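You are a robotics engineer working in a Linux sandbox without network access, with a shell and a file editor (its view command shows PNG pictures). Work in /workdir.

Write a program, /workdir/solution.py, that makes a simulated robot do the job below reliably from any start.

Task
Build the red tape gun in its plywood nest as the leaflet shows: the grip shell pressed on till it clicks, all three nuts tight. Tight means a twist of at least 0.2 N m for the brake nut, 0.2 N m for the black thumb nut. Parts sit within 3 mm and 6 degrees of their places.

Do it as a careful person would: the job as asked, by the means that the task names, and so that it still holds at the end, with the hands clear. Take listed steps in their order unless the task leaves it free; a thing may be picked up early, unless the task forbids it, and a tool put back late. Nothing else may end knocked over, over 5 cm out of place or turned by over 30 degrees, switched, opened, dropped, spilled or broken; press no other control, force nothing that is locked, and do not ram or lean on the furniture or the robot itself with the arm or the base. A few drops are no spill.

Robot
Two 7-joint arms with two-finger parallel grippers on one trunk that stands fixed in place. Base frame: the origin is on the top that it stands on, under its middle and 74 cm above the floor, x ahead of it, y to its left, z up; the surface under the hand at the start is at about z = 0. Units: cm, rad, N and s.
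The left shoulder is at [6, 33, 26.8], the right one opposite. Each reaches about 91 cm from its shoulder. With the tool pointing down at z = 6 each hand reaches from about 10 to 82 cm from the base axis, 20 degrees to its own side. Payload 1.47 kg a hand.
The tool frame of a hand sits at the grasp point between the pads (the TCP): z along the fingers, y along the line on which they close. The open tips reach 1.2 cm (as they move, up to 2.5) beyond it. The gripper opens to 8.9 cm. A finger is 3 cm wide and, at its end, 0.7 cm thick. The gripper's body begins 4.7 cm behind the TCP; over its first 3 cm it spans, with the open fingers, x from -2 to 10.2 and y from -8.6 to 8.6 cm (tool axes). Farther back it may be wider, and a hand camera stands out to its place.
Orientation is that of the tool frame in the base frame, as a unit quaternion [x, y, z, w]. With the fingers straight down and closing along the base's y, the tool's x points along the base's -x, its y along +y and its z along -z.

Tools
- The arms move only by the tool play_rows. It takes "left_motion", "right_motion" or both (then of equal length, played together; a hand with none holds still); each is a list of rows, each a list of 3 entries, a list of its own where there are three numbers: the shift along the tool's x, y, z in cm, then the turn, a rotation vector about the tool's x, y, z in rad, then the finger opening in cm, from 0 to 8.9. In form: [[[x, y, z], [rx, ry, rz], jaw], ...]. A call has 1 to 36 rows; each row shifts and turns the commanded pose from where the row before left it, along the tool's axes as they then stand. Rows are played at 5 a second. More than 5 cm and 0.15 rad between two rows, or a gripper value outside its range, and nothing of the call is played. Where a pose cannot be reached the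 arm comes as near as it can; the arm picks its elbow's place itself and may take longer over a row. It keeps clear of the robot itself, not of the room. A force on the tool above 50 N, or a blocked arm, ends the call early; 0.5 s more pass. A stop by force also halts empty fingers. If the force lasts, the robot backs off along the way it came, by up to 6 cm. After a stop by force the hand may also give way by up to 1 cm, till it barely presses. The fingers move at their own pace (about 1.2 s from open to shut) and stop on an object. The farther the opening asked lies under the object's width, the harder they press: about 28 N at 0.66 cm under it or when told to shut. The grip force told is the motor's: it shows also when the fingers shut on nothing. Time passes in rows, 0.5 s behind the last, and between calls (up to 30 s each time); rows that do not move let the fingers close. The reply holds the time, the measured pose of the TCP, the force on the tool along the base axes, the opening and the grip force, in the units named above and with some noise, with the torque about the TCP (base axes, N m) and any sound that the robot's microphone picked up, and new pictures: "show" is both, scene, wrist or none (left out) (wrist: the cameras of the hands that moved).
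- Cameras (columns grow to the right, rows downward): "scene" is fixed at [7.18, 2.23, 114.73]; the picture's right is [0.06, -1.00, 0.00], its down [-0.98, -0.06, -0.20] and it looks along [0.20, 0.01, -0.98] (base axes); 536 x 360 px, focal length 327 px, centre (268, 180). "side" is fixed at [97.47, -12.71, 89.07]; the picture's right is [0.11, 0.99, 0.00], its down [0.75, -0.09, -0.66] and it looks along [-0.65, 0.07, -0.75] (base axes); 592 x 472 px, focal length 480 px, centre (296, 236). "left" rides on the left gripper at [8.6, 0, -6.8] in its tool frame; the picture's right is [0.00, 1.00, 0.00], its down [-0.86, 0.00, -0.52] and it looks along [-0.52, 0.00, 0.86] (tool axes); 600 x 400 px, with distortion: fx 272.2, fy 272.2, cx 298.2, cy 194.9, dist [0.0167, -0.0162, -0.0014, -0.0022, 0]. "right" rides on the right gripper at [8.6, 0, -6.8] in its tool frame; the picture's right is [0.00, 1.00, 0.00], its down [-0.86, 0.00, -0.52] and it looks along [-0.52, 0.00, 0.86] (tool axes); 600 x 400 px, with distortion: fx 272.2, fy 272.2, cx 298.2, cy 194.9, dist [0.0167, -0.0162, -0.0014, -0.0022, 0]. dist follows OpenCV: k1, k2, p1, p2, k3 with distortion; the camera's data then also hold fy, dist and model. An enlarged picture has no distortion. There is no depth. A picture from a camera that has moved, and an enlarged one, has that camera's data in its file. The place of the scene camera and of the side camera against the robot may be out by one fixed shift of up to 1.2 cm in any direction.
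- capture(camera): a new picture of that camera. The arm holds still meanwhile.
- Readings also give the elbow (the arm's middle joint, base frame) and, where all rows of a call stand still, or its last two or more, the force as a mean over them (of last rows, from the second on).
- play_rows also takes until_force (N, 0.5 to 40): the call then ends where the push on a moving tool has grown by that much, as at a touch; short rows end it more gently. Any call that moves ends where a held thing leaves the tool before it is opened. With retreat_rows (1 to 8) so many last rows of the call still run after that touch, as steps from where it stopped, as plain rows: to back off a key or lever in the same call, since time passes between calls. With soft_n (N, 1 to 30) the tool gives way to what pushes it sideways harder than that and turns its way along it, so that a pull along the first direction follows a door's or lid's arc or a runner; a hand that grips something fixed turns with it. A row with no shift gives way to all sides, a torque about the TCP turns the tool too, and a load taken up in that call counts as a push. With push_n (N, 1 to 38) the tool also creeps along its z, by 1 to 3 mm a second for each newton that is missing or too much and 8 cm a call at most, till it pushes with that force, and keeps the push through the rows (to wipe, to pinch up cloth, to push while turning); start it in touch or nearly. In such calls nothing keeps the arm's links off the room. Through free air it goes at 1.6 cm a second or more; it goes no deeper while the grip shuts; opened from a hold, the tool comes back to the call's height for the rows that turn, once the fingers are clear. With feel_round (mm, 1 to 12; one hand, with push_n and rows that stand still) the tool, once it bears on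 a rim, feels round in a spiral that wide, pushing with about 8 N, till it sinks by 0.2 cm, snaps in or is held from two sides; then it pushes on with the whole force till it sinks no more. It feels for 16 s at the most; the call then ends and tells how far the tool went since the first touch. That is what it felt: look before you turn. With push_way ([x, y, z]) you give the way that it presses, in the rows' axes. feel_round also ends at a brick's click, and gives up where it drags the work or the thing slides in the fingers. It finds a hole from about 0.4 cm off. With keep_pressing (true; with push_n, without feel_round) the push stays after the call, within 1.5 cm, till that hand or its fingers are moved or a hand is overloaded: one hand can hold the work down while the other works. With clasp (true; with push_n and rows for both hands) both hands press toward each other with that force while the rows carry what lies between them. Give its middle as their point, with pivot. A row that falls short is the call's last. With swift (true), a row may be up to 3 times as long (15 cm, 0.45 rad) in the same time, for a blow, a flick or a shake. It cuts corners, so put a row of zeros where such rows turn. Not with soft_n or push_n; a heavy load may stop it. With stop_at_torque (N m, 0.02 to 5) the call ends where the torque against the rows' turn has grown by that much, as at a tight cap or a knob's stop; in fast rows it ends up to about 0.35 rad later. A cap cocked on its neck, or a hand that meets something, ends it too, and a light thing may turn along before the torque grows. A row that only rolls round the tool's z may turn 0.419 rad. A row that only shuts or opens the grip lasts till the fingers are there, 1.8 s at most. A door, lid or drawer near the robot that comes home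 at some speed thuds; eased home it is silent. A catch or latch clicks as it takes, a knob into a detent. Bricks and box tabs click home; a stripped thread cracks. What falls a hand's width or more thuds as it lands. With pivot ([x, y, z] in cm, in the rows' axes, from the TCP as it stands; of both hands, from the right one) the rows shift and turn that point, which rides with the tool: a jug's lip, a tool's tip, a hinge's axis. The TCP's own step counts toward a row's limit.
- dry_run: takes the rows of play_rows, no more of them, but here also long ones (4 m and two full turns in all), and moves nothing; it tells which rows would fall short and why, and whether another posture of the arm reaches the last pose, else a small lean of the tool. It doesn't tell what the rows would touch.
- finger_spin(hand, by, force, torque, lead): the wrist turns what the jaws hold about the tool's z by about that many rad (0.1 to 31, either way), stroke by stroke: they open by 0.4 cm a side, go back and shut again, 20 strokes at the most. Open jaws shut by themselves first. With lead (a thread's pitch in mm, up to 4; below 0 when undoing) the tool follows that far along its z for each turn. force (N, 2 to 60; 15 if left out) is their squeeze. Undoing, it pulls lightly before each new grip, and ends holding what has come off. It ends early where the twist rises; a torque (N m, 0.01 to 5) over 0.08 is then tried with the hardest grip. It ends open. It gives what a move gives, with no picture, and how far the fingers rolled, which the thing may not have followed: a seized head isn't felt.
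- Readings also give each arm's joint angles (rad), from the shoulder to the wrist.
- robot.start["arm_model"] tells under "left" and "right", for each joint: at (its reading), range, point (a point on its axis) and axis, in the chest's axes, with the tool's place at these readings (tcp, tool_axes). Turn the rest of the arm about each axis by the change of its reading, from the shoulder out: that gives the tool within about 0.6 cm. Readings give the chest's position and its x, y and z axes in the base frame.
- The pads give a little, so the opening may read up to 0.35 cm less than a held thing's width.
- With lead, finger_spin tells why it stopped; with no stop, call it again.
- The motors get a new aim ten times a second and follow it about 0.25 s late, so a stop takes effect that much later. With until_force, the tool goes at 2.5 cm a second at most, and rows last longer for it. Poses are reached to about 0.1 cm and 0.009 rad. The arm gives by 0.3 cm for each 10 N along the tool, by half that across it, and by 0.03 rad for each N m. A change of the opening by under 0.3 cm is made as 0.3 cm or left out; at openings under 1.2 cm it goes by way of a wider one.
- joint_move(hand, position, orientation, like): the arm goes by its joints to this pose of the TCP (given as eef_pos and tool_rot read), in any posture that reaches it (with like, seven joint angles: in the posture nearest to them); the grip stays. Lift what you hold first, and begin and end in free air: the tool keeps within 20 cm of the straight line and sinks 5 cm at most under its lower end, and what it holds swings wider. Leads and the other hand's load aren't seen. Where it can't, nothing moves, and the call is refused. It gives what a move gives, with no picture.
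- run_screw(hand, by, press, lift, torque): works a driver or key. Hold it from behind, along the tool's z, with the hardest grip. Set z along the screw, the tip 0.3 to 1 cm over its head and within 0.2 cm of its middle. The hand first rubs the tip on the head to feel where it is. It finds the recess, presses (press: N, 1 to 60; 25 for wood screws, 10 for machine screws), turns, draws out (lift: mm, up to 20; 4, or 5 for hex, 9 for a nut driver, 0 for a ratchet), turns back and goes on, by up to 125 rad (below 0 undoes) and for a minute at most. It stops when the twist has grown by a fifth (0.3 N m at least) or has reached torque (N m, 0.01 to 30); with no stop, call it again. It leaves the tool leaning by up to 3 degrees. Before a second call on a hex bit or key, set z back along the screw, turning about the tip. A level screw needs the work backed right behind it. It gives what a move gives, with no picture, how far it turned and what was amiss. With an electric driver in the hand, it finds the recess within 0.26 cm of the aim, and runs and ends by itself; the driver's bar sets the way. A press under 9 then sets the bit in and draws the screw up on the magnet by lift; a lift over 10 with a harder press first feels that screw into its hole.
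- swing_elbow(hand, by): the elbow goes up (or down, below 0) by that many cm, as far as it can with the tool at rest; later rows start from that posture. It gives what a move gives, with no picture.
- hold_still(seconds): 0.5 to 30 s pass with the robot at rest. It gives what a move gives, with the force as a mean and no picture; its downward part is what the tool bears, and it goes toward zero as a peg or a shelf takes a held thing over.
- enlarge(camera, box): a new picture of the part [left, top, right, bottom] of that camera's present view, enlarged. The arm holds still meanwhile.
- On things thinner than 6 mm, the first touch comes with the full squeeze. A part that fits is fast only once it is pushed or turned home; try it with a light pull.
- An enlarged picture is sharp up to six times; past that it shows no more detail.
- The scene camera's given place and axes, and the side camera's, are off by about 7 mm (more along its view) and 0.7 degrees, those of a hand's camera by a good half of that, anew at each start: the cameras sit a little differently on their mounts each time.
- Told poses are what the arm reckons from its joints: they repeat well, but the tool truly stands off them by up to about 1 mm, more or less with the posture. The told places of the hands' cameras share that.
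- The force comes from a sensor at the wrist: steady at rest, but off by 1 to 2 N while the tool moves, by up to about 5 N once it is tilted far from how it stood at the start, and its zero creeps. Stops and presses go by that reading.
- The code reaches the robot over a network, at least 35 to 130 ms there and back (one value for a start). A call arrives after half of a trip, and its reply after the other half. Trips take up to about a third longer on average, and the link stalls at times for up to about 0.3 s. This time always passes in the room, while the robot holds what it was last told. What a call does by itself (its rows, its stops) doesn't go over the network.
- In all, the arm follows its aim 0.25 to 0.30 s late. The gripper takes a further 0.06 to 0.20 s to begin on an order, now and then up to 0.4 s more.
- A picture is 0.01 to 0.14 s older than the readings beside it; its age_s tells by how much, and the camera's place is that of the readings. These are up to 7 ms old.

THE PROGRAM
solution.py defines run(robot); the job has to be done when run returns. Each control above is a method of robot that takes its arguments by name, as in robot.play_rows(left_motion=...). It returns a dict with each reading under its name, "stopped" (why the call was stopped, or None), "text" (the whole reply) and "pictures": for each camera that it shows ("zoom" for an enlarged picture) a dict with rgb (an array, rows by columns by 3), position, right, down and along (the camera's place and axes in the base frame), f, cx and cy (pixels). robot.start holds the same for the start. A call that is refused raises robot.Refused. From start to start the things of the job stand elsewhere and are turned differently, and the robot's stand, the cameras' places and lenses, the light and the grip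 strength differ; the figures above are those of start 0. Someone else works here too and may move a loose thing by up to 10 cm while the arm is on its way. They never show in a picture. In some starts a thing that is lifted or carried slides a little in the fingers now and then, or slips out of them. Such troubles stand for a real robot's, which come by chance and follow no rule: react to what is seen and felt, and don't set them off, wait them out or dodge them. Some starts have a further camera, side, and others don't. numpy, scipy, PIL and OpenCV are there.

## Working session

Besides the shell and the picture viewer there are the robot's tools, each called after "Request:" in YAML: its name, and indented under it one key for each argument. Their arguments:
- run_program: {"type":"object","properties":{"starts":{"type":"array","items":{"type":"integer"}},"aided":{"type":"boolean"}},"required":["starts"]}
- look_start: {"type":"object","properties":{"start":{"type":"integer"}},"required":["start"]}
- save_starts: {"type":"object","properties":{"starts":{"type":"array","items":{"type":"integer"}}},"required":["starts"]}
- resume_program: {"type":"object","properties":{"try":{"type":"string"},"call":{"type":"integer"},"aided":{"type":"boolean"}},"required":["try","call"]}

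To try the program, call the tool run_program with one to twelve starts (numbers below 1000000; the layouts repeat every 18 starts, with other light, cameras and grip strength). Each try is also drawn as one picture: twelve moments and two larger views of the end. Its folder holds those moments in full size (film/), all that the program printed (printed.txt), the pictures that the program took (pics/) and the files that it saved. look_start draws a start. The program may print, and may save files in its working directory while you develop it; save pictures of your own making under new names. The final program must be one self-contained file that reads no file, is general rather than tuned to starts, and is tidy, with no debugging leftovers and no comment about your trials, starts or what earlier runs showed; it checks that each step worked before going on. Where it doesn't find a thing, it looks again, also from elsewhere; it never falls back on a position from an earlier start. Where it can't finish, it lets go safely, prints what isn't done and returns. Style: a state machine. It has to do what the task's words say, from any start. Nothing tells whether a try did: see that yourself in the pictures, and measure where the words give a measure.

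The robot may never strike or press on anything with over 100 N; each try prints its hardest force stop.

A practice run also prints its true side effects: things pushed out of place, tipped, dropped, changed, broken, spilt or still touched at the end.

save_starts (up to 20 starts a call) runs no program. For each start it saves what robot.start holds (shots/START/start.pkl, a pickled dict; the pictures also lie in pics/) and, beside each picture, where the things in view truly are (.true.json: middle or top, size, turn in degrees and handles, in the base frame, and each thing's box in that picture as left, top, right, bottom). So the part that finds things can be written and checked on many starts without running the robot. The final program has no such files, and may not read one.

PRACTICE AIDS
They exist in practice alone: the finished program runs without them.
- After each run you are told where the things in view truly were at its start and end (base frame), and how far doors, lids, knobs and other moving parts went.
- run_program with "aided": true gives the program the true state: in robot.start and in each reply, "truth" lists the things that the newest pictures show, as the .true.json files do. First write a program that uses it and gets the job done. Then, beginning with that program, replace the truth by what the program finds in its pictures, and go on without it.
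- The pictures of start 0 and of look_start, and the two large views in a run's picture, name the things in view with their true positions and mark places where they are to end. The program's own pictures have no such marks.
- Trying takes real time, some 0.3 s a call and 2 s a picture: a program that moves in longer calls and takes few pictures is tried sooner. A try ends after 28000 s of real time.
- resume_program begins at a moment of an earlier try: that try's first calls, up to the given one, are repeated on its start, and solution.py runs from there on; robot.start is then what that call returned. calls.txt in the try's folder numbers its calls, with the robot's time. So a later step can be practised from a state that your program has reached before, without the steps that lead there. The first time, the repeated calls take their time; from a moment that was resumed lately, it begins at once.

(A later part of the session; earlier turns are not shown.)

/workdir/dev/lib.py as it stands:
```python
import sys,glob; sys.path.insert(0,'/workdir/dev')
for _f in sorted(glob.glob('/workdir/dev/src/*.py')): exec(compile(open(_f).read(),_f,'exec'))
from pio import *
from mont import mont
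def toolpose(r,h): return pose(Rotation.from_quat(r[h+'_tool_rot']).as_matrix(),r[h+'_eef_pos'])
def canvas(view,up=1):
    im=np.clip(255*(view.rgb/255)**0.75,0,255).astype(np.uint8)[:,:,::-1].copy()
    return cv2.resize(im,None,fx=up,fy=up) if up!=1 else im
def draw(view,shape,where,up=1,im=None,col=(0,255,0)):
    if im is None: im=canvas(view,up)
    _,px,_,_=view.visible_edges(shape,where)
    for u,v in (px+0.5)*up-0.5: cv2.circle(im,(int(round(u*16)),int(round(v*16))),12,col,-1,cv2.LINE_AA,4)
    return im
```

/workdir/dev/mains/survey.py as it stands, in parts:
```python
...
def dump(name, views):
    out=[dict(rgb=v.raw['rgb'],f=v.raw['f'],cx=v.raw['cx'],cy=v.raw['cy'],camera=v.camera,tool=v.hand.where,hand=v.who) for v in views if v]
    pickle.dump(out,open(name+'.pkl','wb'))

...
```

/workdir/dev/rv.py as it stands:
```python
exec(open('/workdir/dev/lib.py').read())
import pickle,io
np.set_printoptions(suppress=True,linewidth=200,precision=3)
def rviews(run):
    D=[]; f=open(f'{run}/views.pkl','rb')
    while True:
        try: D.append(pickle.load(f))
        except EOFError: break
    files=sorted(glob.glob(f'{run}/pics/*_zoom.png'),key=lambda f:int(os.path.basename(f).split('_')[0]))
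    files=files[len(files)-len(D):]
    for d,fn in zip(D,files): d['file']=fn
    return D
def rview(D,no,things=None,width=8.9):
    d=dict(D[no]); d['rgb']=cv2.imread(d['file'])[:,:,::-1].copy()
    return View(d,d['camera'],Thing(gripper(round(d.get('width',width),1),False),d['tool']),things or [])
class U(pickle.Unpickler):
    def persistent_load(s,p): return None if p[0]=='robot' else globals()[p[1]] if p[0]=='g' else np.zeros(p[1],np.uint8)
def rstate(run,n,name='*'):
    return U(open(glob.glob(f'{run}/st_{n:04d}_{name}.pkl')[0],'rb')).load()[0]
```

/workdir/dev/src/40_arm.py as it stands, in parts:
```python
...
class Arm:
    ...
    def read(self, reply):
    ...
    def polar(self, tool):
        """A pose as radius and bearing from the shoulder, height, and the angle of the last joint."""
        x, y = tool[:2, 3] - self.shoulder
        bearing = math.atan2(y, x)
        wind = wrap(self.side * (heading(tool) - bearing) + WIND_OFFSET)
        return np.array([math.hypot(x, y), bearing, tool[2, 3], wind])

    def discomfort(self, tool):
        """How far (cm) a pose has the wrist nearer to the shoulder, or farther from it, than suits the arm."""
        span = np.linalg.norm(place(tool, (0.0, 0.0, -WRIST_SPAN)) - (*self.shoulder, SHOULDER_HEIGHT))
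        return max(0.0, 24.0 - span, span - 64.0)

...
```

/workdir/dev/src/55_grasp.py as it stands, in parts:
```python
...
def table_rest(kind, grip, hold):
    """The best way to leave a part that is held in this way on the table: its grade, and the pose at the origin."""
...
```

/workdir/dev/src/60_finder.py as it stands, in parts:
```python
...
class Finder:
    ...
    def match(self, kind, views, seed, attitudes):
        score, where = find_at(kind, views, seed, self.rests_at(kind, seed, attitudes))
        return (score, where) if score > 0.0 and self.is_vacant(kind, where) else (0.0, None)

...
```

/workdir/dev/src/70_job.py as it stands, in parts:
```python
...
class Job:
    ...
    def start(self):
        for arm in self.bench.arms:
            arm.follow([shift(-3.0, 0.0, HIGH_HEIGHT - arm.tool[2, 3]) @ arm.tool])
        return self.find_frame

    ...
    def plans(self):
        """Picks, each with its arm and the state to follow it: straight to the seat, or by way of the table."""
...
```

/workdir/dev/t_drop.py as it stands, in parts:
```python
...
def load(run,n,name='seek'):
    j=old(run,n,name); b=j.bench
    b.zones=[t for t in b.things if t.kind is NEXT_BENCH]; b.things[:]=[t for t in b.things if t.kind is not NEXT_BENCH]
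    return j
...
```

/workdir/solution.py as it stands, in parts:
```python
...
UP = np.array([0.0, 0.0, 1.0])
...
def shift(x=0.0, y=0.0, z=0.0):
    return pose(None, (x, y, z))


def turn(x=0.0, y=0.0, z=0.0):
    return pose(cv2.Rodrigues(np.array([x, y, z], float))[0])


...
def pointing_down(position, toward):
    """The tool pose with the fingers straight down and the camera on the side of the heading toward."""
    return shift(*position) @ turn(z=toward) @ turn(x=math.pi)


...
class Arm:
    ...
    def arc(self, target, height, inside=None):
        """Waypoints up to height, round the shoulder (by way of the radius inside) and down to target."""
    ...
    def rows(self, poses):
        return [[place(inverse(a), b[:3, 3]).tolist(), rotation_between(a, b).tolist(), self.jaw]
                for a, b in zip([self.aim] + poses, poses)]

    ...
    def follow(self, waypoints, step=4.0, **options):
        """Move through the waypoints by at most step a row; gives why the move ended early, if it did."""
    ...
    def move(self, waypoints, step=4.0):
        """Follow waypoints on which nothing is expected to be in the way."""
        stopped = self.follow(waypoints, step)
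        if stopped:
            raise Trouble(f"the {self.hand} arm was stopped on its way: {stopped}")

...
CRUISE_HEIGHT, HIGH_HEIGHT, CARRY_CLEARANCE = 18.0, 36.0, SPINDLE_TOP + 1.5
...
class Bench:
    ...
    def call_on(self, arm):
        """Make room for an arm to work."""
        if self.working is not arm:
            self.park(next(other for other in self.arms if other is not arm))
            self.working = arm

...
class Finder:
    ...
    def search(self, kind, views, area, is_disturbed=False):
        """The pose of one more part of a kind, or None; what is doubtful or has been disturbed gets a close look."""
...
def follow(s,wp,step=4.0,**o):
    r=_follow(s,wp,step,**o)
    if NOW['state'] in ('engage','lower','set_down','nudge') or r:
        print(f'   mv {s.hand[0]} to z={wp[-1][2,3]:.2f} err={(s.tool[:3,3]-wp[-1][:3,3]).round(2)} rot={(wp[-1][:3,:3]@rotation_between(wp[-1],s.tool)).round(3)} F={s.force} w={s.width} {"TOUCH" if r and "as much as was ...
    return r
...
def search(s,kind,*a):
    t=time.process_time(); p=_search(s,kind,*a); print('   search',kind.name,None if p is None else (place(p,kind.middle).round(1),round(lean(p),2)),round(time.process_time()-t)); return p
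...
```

View /workdir/runs/020_start6/film.png

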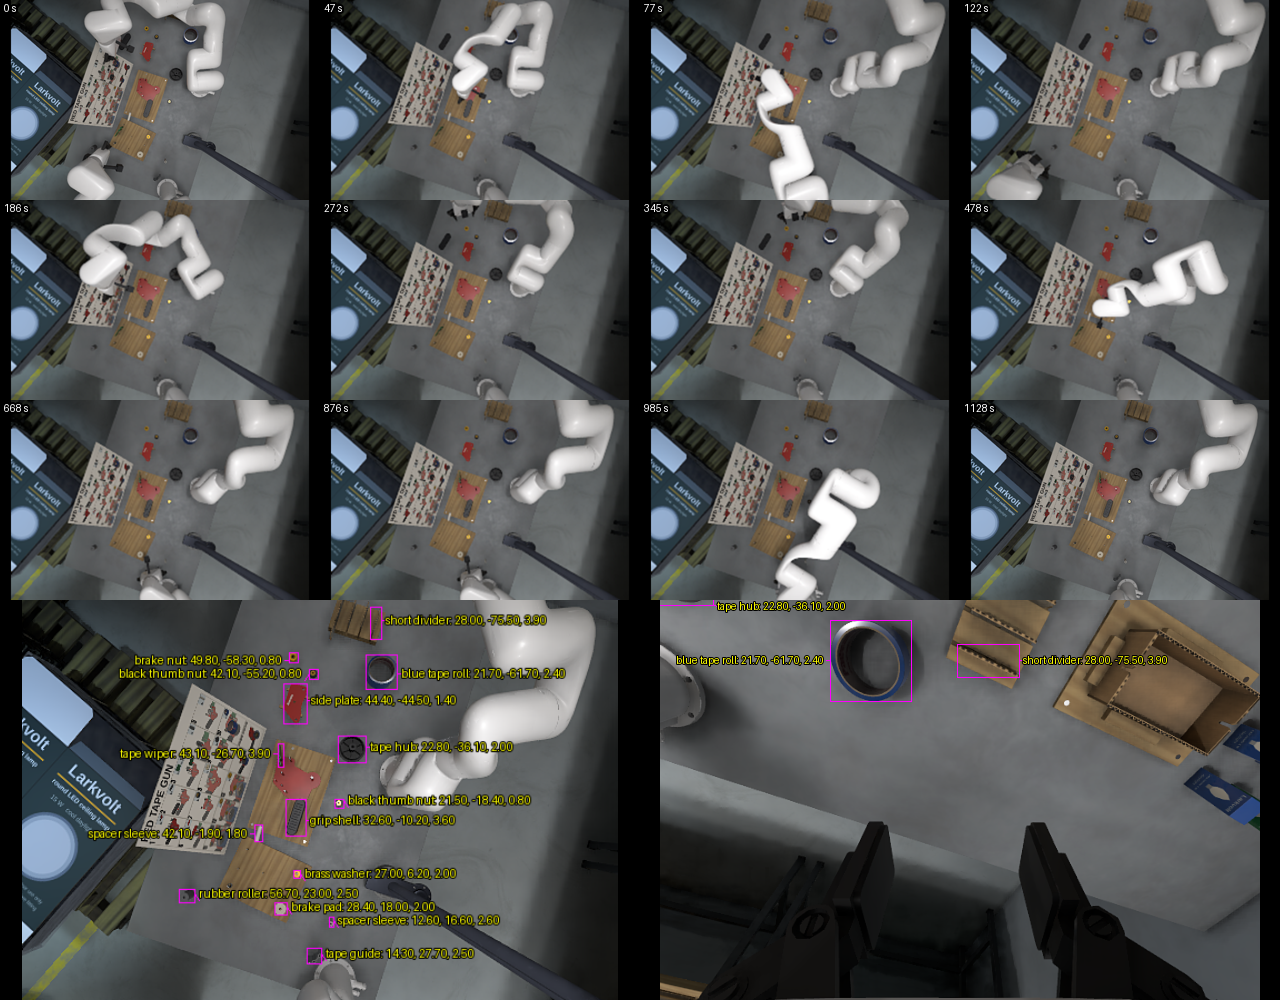

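```bash
cd /workdir && cat > dev/t_plan.py <<'EOF'
exec(open('/workdir/dev/rv.py').read())
import time
def pdesc(j,arm,p,st):
    g,rest=table_rest(j.part.kind,p.grip,p.hold)
    return (f'  {arm.hand} w={p.grip.width:.2f} tilt={p.tilt:.2f} aside={p.aside:.2f} overlap={p.overlap:.2f} back={(-p.tool[:3,2]).round(2)} camdir={p.tool[:3,0].round(2)} tcp={p.tool[:3,3].round(1)} wind={arm.polar(p.tool)[3]:.2f} disc={arm.discomfort(p.tool):.1f} -> {st.__name__} grade {g}')
def show(j,n=4):
    t=time.time()
    for arm,p,st in itertools.islice(j.plans(),n): print(pdesc(j,arm,p,st),f'{time.time()-t:.1f}s')
if __name__=='__main__':
    j=rstate(sys.argv[1],int(sys.argv[2]),'approach'); print(j.part.kind.name,j.part.centre,j.part.where[:3,:3].round(2).tolist(),len(j.failed_picks)); show(j,int(sys.argv[3]))
EOF
python dev/t_plan.py runs/020_start6 307 60; python dev/t_plan.py runs/020_start3 509 30
```

```text
tape guide [14.185 27.758  2.498] [[0.4, -0.91, -0.0], [0.91, 0.4, 0.0], [-0.0, -0.0, 1.0]] 1
  right w=4.54 tilt=-0.30 aside=0.50 overlap=2.24 back=[ 0.27 -0.12  0.96] camdir=[ 0.87 -0.39 -0.3 ] tcp=[14.3 27.7  4.4] wind=2.10 disc=0.0 -> set_down grade 0 0.1s
  left w=4.54 tilt=-0.30 aside=0.50 overlap=2.24 back=[ 0.27 -0.12  0.96] camdir=[ 0.87 -0.39 -0.3 ] tcp=[14.3 27.7  4.4] wind=0.40 disc=6.9 -> set_down grade 0 0.2s
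  right w=4.54 tilt=-0.80 aside=0.00 overlap=0.90 back=[ 0.66 -0.29  0.7 ] camdir=[ 0.64 -0.28 -0.72] tcp=[14.3 27.7  5.1] wind=2.10 disc=0.0 -> set_down grade 0 0.4s
  right w=4.54 tilt=-0.80 aside=-0.50 overlap=0.90 back=[ 0.66 -0.29  0.7 ] camdir=[ 0.64 -0.28 -0.72] tcp=[13.9 27.9  4.7] wind=2.11 disc=0.0 -> set_down grade 0 0.4s
  right w=4.54 tilt=-0.80 aside=0.50 overlap=0.92 back=[ 0.66 -0.29  0.7 ] camdir=[ 0.64 -0.28 -0.72] tcp=[14.6 27.6  5.4] wind=2.10 disc=0.0 -> set_down grade 0 0.4s
  right w=4.54 tilt=-0.80 aside=1.00 overlap=1.12 back=[ 0.66 -0.29  0.7 ] camdir=[ 0.64 -0.28 -0.72] tcp=[14.9 27.5  5.5] wind=2.09 disc=0.0 -> set_down grade 0 0.4s
  left w=4.54 tilt=-0.80 aside=0.00 overlap=0.90 back=[ 0.66 -0.29  0.7 ] camdir=[ 0.64 -0.28 -0.72] tcp=[14.3 27.7  5.1] wind=0.40 disc=0.0 -> set_down grade 0 0.6s
  left w=4.54 tilt=-0.80 aside=-0.50 overlap=0.90 back=[ 0.66 -0.29  0.7 ] camdir=[ 0.64 -0.28 -0.72] tcp=[13.9 27.9  4.7] wind=0.40 disc=0.0 -> set_down grade 0 0.6s
  left w=4.54 tilt=-0.80 aside=0.50 overlap=0.92 back=[ 0.66 -0.29  0.7 ] camdir=[ 0.64 -0.28 -0.72] tcp=[14.6 27.6  5.4] wind=0.39 disc=0.0 -> set_down grade 0 0.6s
  left w=4.54 tilt=-0.80 aside=1.00 overlap=1.12 back=[ 0.66 -0.29  0.7 ] camdir=[ 0.64 -0.28 -0.72] tcp=[14.9 27.5  5.5] wind=0.39 disc=0.0 -> set_down grade 0 0.6s
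  right w=4.54 tilt=-0.60 aside=0.00 overlap=1.36 back=[ 0.52 -0.23  0.83] camdir=[ 0.75 -0.33 -0.56] tcp=[14.1 27.8  4.4] wind=2.11 disc=0.0 -> set_down grade 0 0.7s
  right w=4.54 tilt=-0.60 aside=0.50 overlap=2.24 back=[ 0.52 -0.23  0.83] camdir=[ 0.75 -0.33 -0.56] tcp=[14.5 27.6  4.1] wind=2.10 disc=0.0 -> set_down grade 0 0.7s
  right w=4.54 tilt=-0.60 aside=1.00 overlap=2.40 back=[ 0.52 -0.23  0.83] camdir=[ 0.75 -0.33 -0.56] tcp=[14.9 27.5  3.8] wind=2.09 disc=0.0 -> set_down grade 0 0.7s
  left w=4.54 tilt=-0.60 aside=0.00 overlap=1.36 back=[ 0.52 -0.23  0.83] camdir=[ 0.75 -0.33 -0.56] tcp=[14.1 27.8  4.4] wind=0.40 disc=0.5 -> set_down grade 0 0.8s
  left w=4.54 tilt=-0.60 aside=0.50 overlap=2.24 back=[ 0.52 -0.23  0.83] camdir=[ 0.75 -0.33 -0.56] tcp=[14.5 27.6  4.1] wind=0.40 disc=0.0 -> set_down grade 0 0.8s
  left w=4.54 tilt=-0.60 aside=1.00 overlap=2.40 back=[ 0.52 -0.23  0.83] camdir=[ 0.75 -0.33 -0.56] tcp=[14.9 27.5  3.8] wind=0.39 disc=0.0 -> set_down grade 0 0.8s
  right w=4.54 tilt=1.00 aside=0.00 overlap=1.92 back=[ 0.77 -0.34  0.54] camdir=[-0.49  0.22  0.84] tcp=[14.4 27.7  4.1] wind=-1.04 disc=0.0 -> set_down grade 0 1.1s
  right w=4.54 tilt=1.00 aside=-0.50 overlap=2.52 back=[ 0.77 -0.34  0.54] camdir=[-0.49  0.22  0.84] tcp=[14.6 27.6  3.7] wind=-1.04 disc=0.0 -> set_down grade 0 1.1s
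  right w=4.54 tilt=1.00 aside=0.50 overlap=1.34 back=[ 0.77 -0.34  0.54] camdir=[-0.49  0.22  0.84] tcp=[14.1 27.8  4.5] wind=-1.03 disc=0.0 -> set_down grade 0 1.1s
  right w=4.54 tilt=1.00 aside=-1.00 overlap=3.06 back=[ 0.77 -0.34  0.54] camdir=[-0.49  0.22  0.84] tcp=[14.9 27.5  3.3] wind=-1.05 disc=0.0 -> set_down grade 0 1.1s
  left w=4.54 tilt=1.00 aside=0.00 overlap=1.92 back=[ 0.77 -0.34  0.54] camdir=[-0.49  0.22  0.84] tcp=[14.4 27.7  4.1] wind=-2.75 disc=0.0 -> set_down grade 0 1.4s
  left w=4.54 tilt=1.00 aside=-0.50 overlap=2.52 back=[ 0.77 -0.34  0.54] camdir=[-0.49  0.22  0.84] tcp=[14.6 27.6  3.7] wind=-2.75 disc=0.0 -> set_down grade 0 1.4s
  left w=4.54 tilt=1.00 aside=0.50 overlap=1.34 back=[ 0.77 -0.34  0.54] camdir=[-0.49  0.22  0.84] tcp=[14.1 27.8  4.5] wind=-2.74 disc=0.0 -> set_down grade 0 1.4s
  left w=4.54 tilt=1.00 aside=-1.00 overlap=3.06 back=[ 0.77 -0.34  0.54] camdir=[-0.49  0.22  0.84] tcp=[14.9 27.5  3.3] wind=-2.75 disc=0.0 -> set_down grade 0 1.4s
spacer sleeve [51.118  7.885  0.641] [[-0.01, 0.0, 1.0], [0.99, -0.16, 0.01], [0.16, 0.99, -0.0]] 0
  right w=1.30 tilt=-0.97 aside=0.50 overlap=0.50 back=[-0.57  0.07  0.82] camdir=[0.82 0.07 0.56] tcp=[49.1  8.1  3.3] wind=0.93 disc=0.0 -> carry grade 2 7.7s
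  left w=1.30 tilt=-0.97 aside=0.50 overlap=0.50 back=[-0.57  0.07  0.82] camdir=[0.82 0.07 0.56] tcp=[49.1  8.1  3.3] wind=0.85 disc=0.0 -> carry grade 2 7.7s
  right w=1.30 tilt=1.27 aside=-0.50 overlap=0.60 back=[-0.3   0.09  0.95] camdir=[-0.95 -0.04 -0.29] tcp=[49.5  8.1  3.3] wind=-2.18 disc=0.0 -> set_down grade 2 7.7s
  left w=1.30 tilt=1.27 aside=-0.50 overlap=0.60 back=[-0.3   0.09  0.95] camdir=[-0.95 -0.04 -0.29] tcp=[49.5  8.1  3.3] wind=-2.33 disc=0.0 -> set_down grade 2 7.7s
  right w=1.30 tilt=-0.97 aside=0.50 overlap=0.50 back=[-0.57  0.07  0.82] camdir=[0.82 0.07 0.56] tcp=[49.1  8.1  3.3] wind=0.93 disc=0.0 -> set_down grade 2 7.7s
  left w=1.30 tilt=-0.97 aside=0.50 overlap=0.50 back=[-0.57  0.07  0.82] camdir=[0.82 0.07 0.56] tcp=[49.1  8.1  3.3] wind=0.85 disc=0.0 -> set_down grade 2 7.7s
```

```bash
cd /workdir && head -c 900 all_truth.txt; python - <<'EOF'
import re,math
txt=open('/workdir/all_truth.txt').read()
print(len(txt))
EOF
ls shots | head -30; ls shots/0 shots/0/pics
```

```text
== start 0 [37.61, 10.93, 30.31] [40.96, -21.55, 30.67] [0.0, 0.01, 26.8] ['scene', 'right', 'left', 'side']
   black thumb nut [15.7, -45.7, 0.8] [2.6, 2.6, 1.5] -65.0 0 {}
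   black thumb nut [37.2, -55.4, 0.8] [2.6, 2.6, 1.5] -158.0 0 {}
   blue tape roll [25.2, -52.4, 2.4] [9.3, 9.3, 4.8] -86.0 0 {}
   brake nut [51.0, -50.6, 0.8] [2.6, 2.6, 1.5] -79.0 0 {}
   brake pad [27.5, 23.0, 2.0] [3.6, 3.6, 0.4] -90.0 0 {}
   brake spring [12.7, -10.4, 0.6] [1.4, 1.4, 1.2] 148.0 0 {}
   brass washer [27.5, 11.2, 2.0] [2.2, 2.2, 0.4] -90.0 0 {}
   grip shell [27.6, -35.7, 0.9] [11.6, 3.4, 1.8] -155.0 0 {}
   peg board [35.8, 17.0, 1.2] [19.0, 23.5, 2.4] -90.0 0 {}
   rubber roller [47.8, -19.3, 2.5] [2.8, 2.8, 5.0] -171.0 0 {}
   side plate [42.0, -35.4, 1.4] [12.0, 7.2, 0.3] -105.0 0 {}
   spacer sleeve [22.2, -1.5, 2.6] [1.3, 1.3, 5.2] -153.0 0 {}
   spacer sleeve [39.5, 29.0, 2.6] [1.3, 1.3,19580
0
1
10
11
12
13
14
15
16
17
2
3
4
5
6
7
8
9
shots/0:
pics
start.pkl

shots/0/pics:
000_left.json
000_left.png
000_left.true.json
000_right.json
000_right.png
000_right.true.json
000_scene.json
000_scene.png
000_scene.true.json
000_side.json
000_side.png
000_side.true.json
```

```bash
cd /workdir && python - <<'EOF'
import re,math
cur=None
for l in open('/workdir/all_truth.txt'):
    if l.startswith('=='): cur=l.split()[2]; n=0; continue
    m=re.match(r'\s+(.*?) \[(.*?)\] \[(.*?)\] (\S+) (\S+)',l)
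    if not m: continue
    p=[float(x) for x in m[2].split(',')]
    d=[math.hypot(p[0]-6,p[1]-33),math.hypot(p[0]-6,p[1]+33),math.hypot(p[0],p[1])]
    if min(d[:2])<18 or d[2]<16 or p[0]<6: print(cur,m[1],p,m[4],m[5],[round(x,1) for x in d])
    if 'nest' in m[1] or 'frame' in m[1]: print(cur,'   ',m[1],p)
EOF
```

```text
0 black thumb nut [15.7, -45.7, 0.8] -65.0 0 [79.3, 16.0, 48.3]
0 tape hub [18.5, -22.3, 2.0] 118.0 0 [56.7, 16.5, 29.0]
1 black thumb nut [21.9, -34.6, 0.8] -35.0 0 [69.4, 16.0, 40.9]
2 blue tape roll [22.6, -35.1, 2.4] -84.0 0 [70.1, 16.7, 41.7]
2 spacer sleeve [16.1, 21.8, 2.6] -119.0 0 [15.1, 55.7, 27.1]
3 rubber roller [14.3, 3.7, 2.5] 153.0 0 [30.5, 37.6, 14.8]
4 brake spring [18.9, 23.3, 0.6] 153.0 0 [16.1, 57.8, 30.0]
4 tape guide [16.7, 45.1, 2.5] 69.0 0 [16.2, 78.8, 48.1]
5 rubber roller [12.1, 5.9, 2.5] -150.0 0 [27.8, 39.4, 13.5]
5 tape hub [21.5, -31.8, 2.0] 73.0 0 [66.6, 15.5, 38.4]
5 tape wiper [9.5, -8.0, 2.5] -111.0 0 [41.1, 25.2, 12.4]
6 spacer sleeve [12.6, 16.6, 2.6] 10.0 0 [17.7, 50.0, 20.8]
6 tape guide [14.3, 27.7, 2.5] -4.0 0 [9.8, 61.3, 31.2]
6 tape hub [22.8, -36.1, 2.0] 101.0 0 [71.1, 17.1, 42.7]
7 black thumb nut [6.5, -7.9, 0.8] 160.0 0 [40.9, 25.1, 10.2]
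7 blue tape roll [7.1, -20.8, 2.4] 91.0 0 [53.8, 12.2, 22.0]
7 brass washer [19.7, 34.7, 2.0] -92.0 0 [13.8, 69.1, 39.9]
7 tape guide [21.7, 24.3, 2.5] -110.0 0 [17.9, 59.4, 32.6]
7     tape gun frame [36.5, 14.1, 5.0]
8 blue tape roll [-1.5, 13.3, 2.4] -139.0 0 [21.1, 46.9, 13.4]
8 rubber roller [17.6, 44.7, 2.5] 161.0 0 [16.5, 78.6, 48.0]
8 spacer sleeve [12.8, 45.0, 2.6] -39.0 0 [13.8, 78.3, 46.8]
9 black thumb nut [6.9, -20.6, 0.8] 160.0 0 [53.6, 12.4, 21.7]
9 blue tape roll [9.5, -50.0, 2.4] 147.0 0 [83.1, 17.4, 50.9]
9 brake nut [-0.3, -22.9, 0.8] 17.0 0 [56.3, 11.9, 22.9]
9 brake pad [22.5, 28.0, 2.0] -90.0 0 [17.2, 63.2, 35.9]
9 rubber roller [6.6, 6.3, 2.5] 83.0 0 [26.7, 39.3, 9.1]
9 tape hub [22.4, -31.9, 2.0] -64.0 0 [66.9, 16.4, 39.0]
10 spacer sleeve [16.6, 24.1, 2.6] 110.0 0 [13.8, 58.1, 29.3]
10 tape hub [20.1, -33.5, 2.0] 178.0 0 [68.0, 14.1, 39.1]
11 brake spring [18.0, 24.0, 0.6] -23.0 0 [15.0, 58.2, 30.0]
11 rubber roller [22.4, 38.3, 2.5] -92.0 0 [17.2, 73.2, 44.4]
11     tape gun frame [36.5, 4.1, 5.0]
11 tape wiper [13.5, 7.8, 2.5] -50.0 0 [26.3, 41.5, 15.6]
12 black thumb nut [14.0, -1.1, 0.8] -125.0 0 [35.0, 32.9, 14.0]
12 blue tape roll [20.8, -28.8, 2.4] 49.0 0 [63.5, 15.4, 35.5]
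12 tape guide [21.7, 35.4, 2.5] 2.0 0 [15.9, 70.2, 41.5]
12     tape gun frame [36.5, 9.1, 5.0]
13 blue tape roll [11.7, -48.0, 2.4] 169.0 0 [81.2, 16.0, 49.4]
14 brake spring [17.5, 32.9, 0.6] 28.0 0 [11.5, 66.9, 37.3]
14 rubber roller [14.3, 41.6, 2.5] -66.0 0 [12.0, 75.1, 44.0]
15 blue tape roll [11.2, -47.4, 2.4] 95.0 0 [80.6, 15.3, 48.7]
15 tape wiper [10.4, 7.8, 2.5] -95.0 0 [25.6, 41.0, 13.0]
16 black thumb nut [20.1, -42.5, 0.8] 29.0 0 [76.8, 17.0, 47.0]
16 blue tape roll [3.1, -14.7, 2.4] -147.0 0 [47.8, 18.5, 15.0]
16 brake spring [13.7, 24.7, 0.6] 77.0 0 [11.3, 58.2, 28.2]
16 brass washer [23.0, 27.8, 2.0] -93.0 0 [17.8, 63.1, 36.1]
16 grip shell [18.0, -30.6, 0.9] -172.0 0 [64.7, 12.2, 35.5]
16 tape hub [15.1, 3.3, 2.0] -113.0 0 [31.1, 37.4, 15.5]
17 black thumb nut [19.3, -25.5, 0.8] -42.0 0 [60.0, 15.3, 32.0]
17 brake spring [20.8, 32.7, 0.6] 168.0 0 [14.8, 67.3, 38.8]
17     tape gun frame [36.5, 4.1, 5.0]
```

```bash
cd /workdir && cat dev/exp/hop.py; ls dev/mains dev/exp; cat > dev/mains/probe.py <<'EOF'
import re,pickle
def run(robot):
    bench=Bench(robot); L,R=bench.arms
    for a in bench.arms: a.follow([shift(-3.0,0.0,HIGH_HEIGHT-a.tool[2,3])@a.tool])
    bench.call_on(R)
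    R.move(R.arc(pointing_down((25,5,20),0.0),20))
    out=[]
    def probe(tag,centre,bearing,z,yaw,pitch,roll,jaw,r0=24,r1=2):
        way=np.array([math.cos(bearing),math.sin(bearing),0]); side=np.cross(UP,way)
        def at(r,z): return shift(*(np.array([*centre,z])+r*way))@turn(*(pitch*side))@turn(*(roll*way))@pointing_down((0,0,0),bearing+yaw)
        R.jaw=jaw
        wp=R.arc(at(r0,z),20)+[at(r1,z)]
        try: rep=robot.dry_run(right_motion=R.rows(wp))
        except robot.Refused as e: print(tag,'refused',e); return
        t=rep['text']; m=re.search(r'\(row (\d+): (.*?); short by ([\d.]+) cm',t)
        res=(round(r1+float(m[3]),1) if int(m[1])==len(wp) else 'early',m[2]) if m else None
        print(tag,f'b={bearing:.2f} z={z} yaw={yaw:.2f} pitch={pitch} roll={roll} jaw={jaw}',res)
        out.append((tag,centre,bearing,z,yaw,pitch,roll,jaw,res))
    F=(6.0,33.0); b=-1.1
    for jaw in (1.0,4.0,8.9):
        for yaw in (0,math.pi/2):
            for z in (3,8,14): probe('foot',F,b,z,yaw,0,0,jaw)
    for yaw in (0.4,0.8,1.2,2.0,2.4,math.pi,-0.8,-math.pi/2):
        probe('foot',F,b,3,yaw,0,0,4.0)
    for z in (2,4,5,6,7,9,10,11,12,16,20,25):
        probe('foot',F,b,z,0,0,0,4.0); probe('foot',F,b,z,0,0.6,0,4.0)
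    for pitch in (0.2,0.4,0.6,0.8,1.0):
        for yaw in (0,0.2,0.4,0.8,math.pi/2,math.pi):
            probe('foot',F,b,3,yaw,pitch,0,4.0)
        probe('foot',F,b,3,0,pitch,0,1.0); probe('foot',F,b,3,0,pitch,0,8.9)
    for b in (-0.5,-0.8,-1.4,-1.7): probe('foot',F,b,3,0,0.6,0,4.0,r0=16)
    for b in (0.0,0.7):
        for yaw in (0,math.pi/2,math.pi):
            for pitch in (0,0.4,0.8):
                probe('pole',(0.0,0.0),b,3,yaw,pitch,0,4.0)
    for z in (6,10,15,20,30): probe('pole',(0.0,0.0),0.0,z,0,0,0,4.0); probe('pole',(0.0,0.0),0.0,z,0,0.6,0,4.0)
    pickle.dump(out,open('probe.pkl','wb'))
EOF
python - <<'EOF'
import glob
src=''.join(open(f).read() for f in sorted(glob.glob('/workdir/dev/src/*.py')))+open('/workdir/dev/mains/probe.py').read()
open('/workdir/solution.py','w').write(src)
EOF
```

```text
def exp(job):
    arm=job.arm; e=job.step.entry
    arm.read(job.robot.hold_still(seconds=0.5))
    centre=(job.frame.where@job.step.seat)[:3,3]
    for dx,dy,fr,pn in [(0,0,3,5),(0.05,0.05,3,5),(-.25,0.05,3,5),(0,0,2,3),(0.1,0.1,4,8)]:
        arm.move([shift(dx,dy)@job.tool_for(e+0.25)])
        r=arm.follow([shift(dx,dy)@job.tool_for(e-0.45)],step=0.08,until_force=2.5)
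        print('HOP',(dx,dy),'at',(job.part.where[:2,3]-centre[:2]).round(3),'z',round(job.part.where[2,3]-e,2),arm.force,bool(r))
        r=arm.read(job.robot.play_rows(right_motion=[[[0,0,0],[0,0,0],0.0]]*2,push_n=pn,feel_round=fr,show='none'))
        print({k:v for k,v in r.items() if not k.startswith(('left','right','chest','text','pictures'))})
        print('FEEL','at',(job.part.where[:2,3]-centre[:2]).round(3),'z',round(job.part.where[2,3]-e,2),arm.force)
        arm.follow([shift(z=e+0.7-job.part.where[2,3])@arm.tool],step=0.2)
        job.measure()
dev/exp:
hop.py

dev/mains:
dev.py
survey.py
```

Request:
run_program:
  starts: [6]
  aided: true

```text
start 6: the program ran to its end; ended at 23 s after 127 calls; force stops 0; side effects: none; picture: runs/021_start6/film.png
truly, at the start (base frame, cm): brake pad middle [28.4, 18.0, 2.0], turned -97.0 degrees; tape hub middle [22.8, -36.1, 2.0], turned 101.0 degrees; blue tape roll middle [21.7, -61.7, 2.4], turned -30.0 degrees; brake spring middle [45.4, 16.3, 1.6], turned 0.0 degrees; brass washer middle [27.0, 6.2, 2.0], turned -97.0 degrees; tape guide middle [14.3, 27.7, 2.5], turned -4.0 degrees; tape wiper middle [45.1, 8.4, 3.5], turned 52.0 degrees; rubber roller middle [56.7, 23.0, 2.5], turned -6.0 degrees; spacer sleeve middle [12.6, 16.6, 2.6], turned 10.0 degrees; spacer sleeve middle [42.1, -1.9, 1.8], turned -137.0 degrees; side plate middle [44.4, -44.5, 1.4], turned -96.0 degrees; brake nut middle [49.8, -58.3, 0.8], turned 50.0 degrees; black thumb nut middle [21.5, -18.4, 0.8], turned 39.0 degrees; black thumb nut middle [42.1, -55.2, 0.8], turned 31.0 degrees; grip shell middle [60.3, -46.0, 0.9], turned 77.0 degrees; tape gun leaflet middle [60.1, -12.8, 13.3], turned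 -90.0 degrees
truly, at the end (base frame, cm): brake pad middle [28.4, 18.0, 2.0], turned -97.0 degrees; tape hub middle [22.8, -36.1, 2.0], turned 101.0 degrees; blue tape roll middle [21.7, -61.7, 2.4], turned -30.0 degrees; brake spring middle [45.4, 16.3, 1.6], turned 0.0 degrees; brass washer middle [27.0, 6.2, 2.0], turned -97.0 degrees; tape guide middle [14.3, 27.7, 2.5], turned -4.0 degrees; tape wiper middle [45.1, 8.4, 3.5], turned 52.0 degrees; rubber roller middle [56.7, 23.0, 2.5], turned -6.0 degrees; spacer sleeve middle [12.6, 16.6, 2.6], turned 10.0 degrees; spacer sleeve middle [42.1, -1.9, 1.8], turned -137.0 degrees; side plate middle [44.4, -44.5, 1.4], turned -96.0 degrees; brake nut middle [49.8, -58.3, 0.8], turned 50.0 degrees; black thumb nut middle [21.5, -18.4, 0.8], turned 39.0 degrees; black thumb nut middle [42.1, -55.2, 0.8], turned 31.0 degrees; grip shell middle [60.3, -46.0, 0.9], turned 77.0 degrees; peg board middle [35.9, 11.0, 1.2], turned -97.0 degrees
0 ('early', 'the arm would meet the other arm')
pole b=0.00 z=3 yaw=0.00 pitch=0 roll=0 jaw=4.0 (7.2, "the arm would meet the robot's body")
pole b=0.00 z=3 yaw=0.00 pitch=0.4 roll=0 jaw=4.0 (4.8, "the arm would meet the robot's body")
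pole b=0.00 z=3 yaw=0.00 pitch=0.8 roll=0 jaw=4.0 (4.9, "the arm would meet the robot's body")
pole b=0.00 z=3 yaw=1.57 pitch=0 roll=0 jaw=4.0 (11.8, "the arm would meet the robot's body")
pole b=0.00 z=3 yaw=1.57 pitch=0.4 roll=0 jaw=4.0 (10.9, "the arm would meet the robot's body")
pole b=0.00 z=3 yaw=1.57 pitch=0.8 roll=0 jaw=4.0 (7.8, "the arm would meet the robot's body")
pole b=0.00 z=3 yaw=3.14 pitch=0 roll=0 jaw=4.0 (12.5, "the arm would meet the robot's body")
pole b=0.00 z=3 yaw=3.14 pitch=0.4 roll=0 jaw=4.0 (7.6, "the arm would meet the robot's body")
pole b=0.00 z=3 yaw=3.14 pitch=0.8 roll=0 jaw=4.0 (4.9, "the arm would meet the robot's body")
pole b=0.70 z=3 yaw=0.00 pitch=0 roll=0 jaw=4.0 (7.4, "the arm would meet the robot's body")
pole b=0.70 z=3 yaw=0.00 pitch=0.4 roll=0 jaw=4.0 (4.7, "the arm would meet the robot's body")
pole b=0.70 z=3 yaw=0.00 pitch=0.8 roll=0 jaw=4.0 (4.9, "the arm would meet the robot's body")
pole b=0.70 z=3 yaw=1.57 pitch=0 roll=0 jaw=4.0 ('early', 'the arm would meet the other arm')
pole b=0.70 z=3 yaw=1.57 pitch=0.4 roll=0 jaw=4.0 (10.9, "the arm would meet the robot's body")
pole b=0.70 z=3 yaw=1.57 pitch=0.8 roll=0 jaw=4.0 (7.8, "the arm would meet the robot's body")
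pole b=0.70 z=3 yaw=3.14 pitch=0 roll=0 jaw=4.0 (13.1, "the arm would meet the robot's body")
pole b=0.70 z=3 yaw=3.14 pitch=0.4 roll=0 jaw=4.0 (7.8, "the arm would meet the robot's body")
pole b=0.70 z=3 yaw=3.14 pitch=0.8 roll=0 jaw=4.0 (5.0, "the arm would meet the robot's body")
pole b=0.00 z=6 yaw=0.00 pitch=0 roll=0 jaw=4.0 (6.4, "the arm would meet the robot's body")
pole b=0.00 z=6 yaw=0.00 pitch=0.6 roll=0 jaw=4.0 (3.4, "the arm would meet the robot's body")
pole b=0.00 z=10 yaw=0.00 pitch=0 roll=0 jaw=4.0 (5.4, "the arm would meet the robot's body")
pole b=0.00 z=10 yaw=0.00 pitch=0.6 roll=0 jaw=4.0 None
pole b=0.00 z=15 yaw=0.00 pitch=0 roll=0 jaw=4.0 (4.1, "the arm would meet the robot's body")
pole b=0.00 z=15 yaw=0.00 pitch=0.6 roll=0 jaw=4.0 None
pole b=0.00 z=20 yaw=0.00 pitch=0 roll=0 jaw=4.0 (2.8, "the arm would meet the robot's body")
pole b=0.00 z=20 yaw=0.00 pitch=0.6 roll=0 jaw=4.0 None
pole b=0.00 z=30 yaw=0.00 pitch=0 roll=0 jaw=4.0 None
pole b=0.00 z=30 yaw=0.00 pitch=0.6 roll=0 jaw=4.0 None
```

```bash
cd /workdir && grep foot runs/021_start6/printed.txt | sed "s/the arm would meet//; s/ roll=0//"; python - <<'EOF'
import json,pickle
s=pickle.load(open('/workdir/shots/6/start.pkl','rb'))
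print({k:(v['position'],v['along']) for k,v in s['pictures'].items()})
print(s['text'][:200]); print(s['arm_model'])
EOF
```

```text
foot b=-1.10 z=3 yaw=0.00 pitch=0 jaw=1.0 (15.8, ' the other arm')
foot b=-1.10 z=8 yaw=0.00 pitch=0 jaw=1.0 (15.8, ' the other arm')
foot b=-1.10 z=14 yaw=0.00 pitch=0 jaw=1.0 (17.9, ' the other arm')
foot b=-1.10 z=3 yaw=1.57 pitch=0 jaw=1.0 (15.8, ' the other arm')
foot b=-1.10 z=8 yaw=1.57 pitch=0 jaw=1.0 (16.9, ' the other arm')
foot b=-1.10 z=14 yaw=1.57 pitch=0 jaw=1.0 (16.8, ' the other arm')
foot b=-1.10 z=3 yaw=0.00 pitch=0 jaw=4.0 (15.8, ' the other arm')
foot b=-1.10 z=8 yaw=0.00 pitch=0 jaw=4.0 (15.8, ' the other arm')
foot b=-1.10 z=14 yaw=0.00 pitch=0 jaw=4.0 (17.9, ' the other arm')
foot b=-1.10 z=3 yaw=1.57 pitch=0 jaw=4.0 (15.8, ' the other arm')
foot b=-1.10 z=8 yaw=1.57 pitch=0 jaw=4.0 (16.9, ' the other arm')
foot b=-1.10 z=14 yaw=1.57 pitch=0 jaw=4.0 (16.8, ' the other arm')
foot b=-1.10 z=3 yaw=0.00 pitch=0 jaw=8.9 (15.8, ' the other arm')
foot b=-1.10 z=8 yaw=0.00 pitch=0 jaw=8.9 (15.8, ' the other arm')
foot b=-1.10 z=14 yaw=0.00 pitch=0 jaw=8.9 (17.9, ' the other arm')
foot b=-1.10 z=3 yaw=1.57 pitch=0 jaw=8.9 (15.8, ' the other arm')
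foot b=-1.10 z=8 yaw=1.57 pitch=0 jaw=8.9 (16.9, ' the other arm')
foot b=-1.10 z=14 yaw=1.57 pitch=0 jaw=8.9 (16.8, ' the other arm')
foot b=-1.10 z=3 yaw=0.40 pitch=0 jaw=4.0 (15.7, ' the other arm')
foot b=-1.10 z=3 yaw=0.80 pitch=0 jaw=4.0 (15.8, ' the other arm')
foot b=-1.10 z=3 yaw=1.20 pitch=0 jaw=4.0 (15.7, ' the other arm')
foot b=-1.10 z=3 yaw=2.00 pitch=0 jaw=4.0 (15.7, ' the other arm')
foot b=-1.10 z=3 yaw=2.40 pitch=0 jaw=4.0 (15.7, ' the other arm')
foot b=-1.10 z=3 yaw=3.14 pitch=0 jaw=4.0 (17.3, " the robot's body")
foot b=-1.10 z=3 yaw=-0.80 pitch=0 jaw=4.0 (15.6, ' the other arm')
foot b=-1.10 z=3 yaw=-1.57 pitch=0 jaw=4.0 (15.9, ' the other arm')
foot b=-1.10 z=2 yaw=0.00 pitch=0 jaw=4.0 (15.6, ' the other arm')
foot b=-1.10 z=2 yaw=0.00 pitch=0.6 jaw=4.0 (8.3, " the robot's body")
foot b=-1.10 z=4 yaw=0.00 pitch=0 jaw=4.0 (15.8, ' the other arm')
foot b=-1.10 z=4 yaw=0.00 pitch=0.6 jaw=4.0 (9.6, " the robot's body")
foot b=-1.10 z=5 yaw=0.00 pitch=0 jaw=4.0 (15.8, ' the other arm')
foot b=-1.10 z=5 yaw=0.00 pitch=0.6 jaw=4.0 (8.9, " the robot's body")
foot b=-1.10 z=6 yaw=0.00 pitch=0 jaw=4.0 (15.8, ' the other arm')
foot b=-1.10 z=6 yaw=0.00 pitch=0.6 jaw=4.0 (8.9, " the robot's body")
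foot b=-1.10 z=7 yaw=0.00 pitch=0 jaw=4.0 (15.8, ' the other arm')
foot b=-1.10 z=7 yaw=0.00 pitch=0.6 jaw=4.0 (8.9, " the robot's body")
foot b=-1.10 z=9 yaw=0.00 pitch=0 jaw=4.0 (15.9, ' the other arm')
foot b=-1.10 z=9 yaw=0.00 pitch=0.6 jaw=4.0 (8.9, " the robot's body")
foot b=-1.10 z=10 yaw=0.00 pitch=0 jaw=4.0 (15.7, ' the other arm')
foot b=-1.10 z=10 yaw=0.00 pitch=0.6 jaw=4.0 (8.7, ' the other arm')
foot b=-1.10 z=11 yaw=0.00 pitch=0 jaw=4.0 (16.3, ' the other arm')
foot b=-1.10 z=11 yaw=0.00 pitch=0.6 jaw=4.0 (9.6, ' the other arm')
foot b=-1.10 z=12 yaw=0.00 pitch=0 jaw=4.0 (17.1, ' the other arm')
foot b=-1.10 z=12 yaw=0.00 pitch=0.6 jaw=4.0 (10.3, ' the other arm')
foot b=-1.10 z=16 yaw=0.00 pitch=0 jaw=4.0 (17.9, ' the other arm')
foot b=-1.10 z=16 yaw=0.00 pitch=0.6 jaw=4.0 (12.3, ' the other arm')
foot b=-1.10 z=20 yaw=0.00 pitch=0 jaw=4.0 (17.7, ' the other arm')
foot b=-1.10 z=20 yaw=0.00 pitch=0.6 jaw=4.0 (11.8, ' the other arm')
foot b=-1.10 z=25 yaw=0.00 pitch=0 jaw=4.0 (16.6, ' the other arm')
foot b=-1.10 z=25 yaw=0.00 pitch=0.6 jaw=4.0 (14.6, ' the other arm')
foot b=-1.10 z=3 yaw=0.00 pitch=0.2 jaw=4.0 (11.5, ' the other arm')
foot b=-1.10 z=3 yaw=0.20 pitch=0.2 jaw=4.0 (11.5, ' the other arm')
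foot b=-1.10 z=3 yaw=0.40 pitch=0.2 jaw=4.0 (11.5, ' the other arm')
foot b=-1.10 z=3 yaw=0.80 pitch=0.2 jaw=4.0 (12.3, " the robot's body")
foot b=-1.10 z=3 yaw=1.57 pitch=0.2 jaw=4.0 (14.0, " the robot's body")
foot b=-1.10 z=3 yaw=3.14 pitch=0.2 jaw=4.0 (15.3, " the robot's body")
foot b=-1.10 z=3 yaw=0.00 pitch=0.2 jaw=1.0 (11.5, ' the other arm')
foot b=-1.10 z=3 yaw=0.00 pitch=0.2 jaw=8.9 (11.5, ' the other arm')
foot b=-1.10 z=3 yaw=0.00 pitch=0.4 jaw=4.0 (8.3, ' the other arm')
foot b=-1.10 z=3 yaw=0.20 pitch=0.4 jaw=4.0 (9.4, " the robot's body")
foot b=-1.10 z=3 yaw=0.40 pitch=0.4 jaw=4.0 (10.5, " the robot's body")
foot b=-1.10 z=3 yaw=0.80 pitch=0.4 jaw=4.0 (12.3, " the robot's body")
foot b=-1.10 z=3 yaw=1.57 pitch=0.4 jaw=4.0 (13.0, " the robot's body")
foot b=-1.10 z=3 yaw=3.14 pitch=0.4 jaw=4.0 (13.1, " the robot's body")
foot b=-1.10 z=3 yaw=0.00 pitch=0.4 jaw=1.0 (8.3, ' the other arm')
foot b=-1.10 z=3 yaw=0.00 pitch=0.4 jaw=8.9 (8.3, ' the other arm')
foot b=-1.10 z=3 yaw=0.00 pitch=0.6 jaw=4.0 (8.5, " the robot's body")
foot b=-1.10 z=3 yaw=0.20 pitch=0.6 jaw=4.0 (9.7, " the robot's body")
foot b=-1.10 z=3 yaw=0.40 pitch=0.6 jaw=4.0 (10.5, " the robot's body")
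foot b=-1.10 z=3 yaw=0.80 pitch=0.6 jaw=4.0 (12.0, " the robot's body")
foot b=-1.10 z=3 yaw=1.57 pitch=0.6 jaw=4.0 (12.6, " the robot's body")
foot b=-1.10 z=3 yaw=3.14 pitch=0.6 jaw=4.0 (10.7, " the robot's body")
foot b=-1.10 z=3 yaw=0.00 pitch=0.6 jaw=1.0 (8.5, " the robot's body")
foot b=-1.10 z=3 yaw=0.00 pitch=0.6 jaw=8.9 (8.5, " the robot's body")
foot b=-1.10 z=3 yaw=0.00 pitch=0.8 jaw=4.0 (8.7, " the robot's body")
foot b=-1.10 z=3 yaw=0.20 pitch=0.8 jaw=4.0 (9.6, " the robot's body")
foot b=-1.10 z=3 yaw=0.40 pitch=0.8 jaw=4.0 (10.4, " the robot's body")
foot b=-1.10 z=3 yaw=0.80 pitch=0.8 jaw=4.0 (11.6, " the robot's body")
foot b=-1.10 z=3 yaw=1.57 pitch=0.8 jaw=4.0 (12.0, " the robot's body")
foot b=-1.10 z=3 yaw=3.14 pitch=0.8 jaw=4.0 (8.7, " the robot's body")
foot b=-1.10 z=3 yaw=0.00 pitch=0.8 jaw=1.0 (8.7, " the robot's body")
foot b=-1.10 z=3 yaw=0.00 pitch=0.8 jaw=8.9 (8.7, " the robot's body")
foot b=-1.10 z=3 yaw=0.00 pitch=1.0 jaw=4.0 (8.7, " the robot's body")
foot b=-1.10 z=3 yaw=0.20 pitch=1.0 jaw=4.0 (9.4, " the robot's body")
foot b=-1.10 z=3 yaw=0.40 pitch=1.0 jaw=4.0 (10.0, " the robot's body")
foot b=-1.10 z=3 yaw=0.80 pitch=1.0 jaw=4.0 (11.1, " the robot's body")
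foot b=-1.10 z=3 yaw=1.57 pitch=1.0 jaw=4.0 (11.3, " the robot's body")
foot b=-1.10 z=3 yaw=3.14 pitch=1.0 jaw=4.0 (8.7, " the robot's body")
foot b=-1.10 z=3 yaw=0.00 pitch=1.0 jaw=1.0 (8.7, " the robot's body")
foot b=-1.10 z=3 yaw=0.00 pitch=1.0 jaw=8.9 (8.7, " the robot's body")
foot b=-0.50 z=3 yaw=0.00 pitch=0.6 jaw=4.0 (8.9, " the robot's body")
foot b=-0.80 z=3 yaw=0.00 pitch=0.6 jaw=4.0 (8.7, " the robot's body")
foot b=-1.40 z=3 yaw=0.00 pitch=0.6 jaw=4.0 ('early', ' the other arm')
foot b=-1.70 z=3 yaw=0.00 pitch=0.6 jaw=4.0 ('early', ' the other arm')
{'scene': (array([ 24.97, -10.94, 116.01]), array([ 0.0183, -0.0561, -0.9983])), 'right': (array([ 46.2 , -32.97,  34.8 ]), array([ 0.5173, -0.0013, -0.8558])), 'left': (array([34.41, 16.84, 34.75]), array([ 0.5168, -0.0013, -0.8561])), 'side': (array([-13.08, -85.51, 124.25]), array([ 0.3033,  0.4573, -0.836 ]))}
t: 0.0
left_eef_pos: [43.08, 16.89, 28.02]
left_tool_rot: [0.001, 1.0, 0.0, 0.0]
left_force: [0.0, 0.0, 0.0]
left_torque: [0.0, 0.0, 0.0]
left_gripper_width: 8.88
left_grip_force: 0.1
left_joint angle
{'left': {'at': [0.88314, -0.27384, -0.42254, 2.14745, -0.11729, 1.24704, -2.63039], 'range': [[-3.05433, 3.05433], [-2.02458, 2.05949], [-3.05433, 3.05433], [-0.05236, 3.15905], [-3.05433, 3.05433], [-1.65806, 3.10669], [-3.05433, 3.05433]], 'point': [[6.0, 33.0, 0.0], [6.0, 33.0, 0.0], [0.97, 39.12, 28.21], [5.56, 36.93, 29.51], [36.44, 20.6, 25.9], [36.44, 20.6, 25.9], [43.07, 16.88, 16.2]], 'axis': [[0.0, 0.0, -1.0], [0.7727, 0.6347, 0.0], [0.1716, -0.2089, -0.9628], [0.4542, 0.884, -0.1109], [-0.8264, 0.4645, 0.3183], [0.4901, 0.8717, 0.0002], [0.0001, -0.0002, 1.0]], 'slides': [False, False, False, False, False, False, False], 'tcp': [43.07, 16.88, 1.22], 'tool_axes': [[-1.0, 0.001, 0.0001], [0.001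, 1.0, 0.0002], [-0.0001, 0.0002, -1.0]]}, 'right': {'at': [-1.17304, 1.11177, 1.91794, 1.75423, -1.04336, 1.79141, -2.41763], 'range': [[-3.05433, 3.05433], [-2.02458, 2.05949], [-3.05433, 3.05433], [-0.05236, 3.15905], [-3.05433, 3.05433], [-1.65806, 3.10669], [-3.05433, 3.05433]], 'point': [[6.0, -33.0, 0.0], [6.0, -33.0, 0.0], [16.18, -57.22, 12.99], [20.42, -54.57, 14.59], [49.27, -38.05, 25.9], [49.27, -38.05, 25.9], [54.97, -33.02, 16.2]], 'axis': [[0.0, 0.0, 1.0], [0.9219, 0.3874, 0.0], [0.3473, -0.8265, 0.4431], [-0.4751, 0.2523, 0.843], [0.7316, 0.6456, 0.2191], [-0.6616, 0.7498, -0.0002], [0.0004, 0.0001, -1.0]], 'slides': [False, False, False, False, False, False, False], 'tcp': [54.97, -33.02, 1.22], 'tool_axes': [[-1.0, 0.0009, -0.0004], [0.0009, 1.0, 0.0001], [0.0004, 0.0001, -1.0]]}}
```

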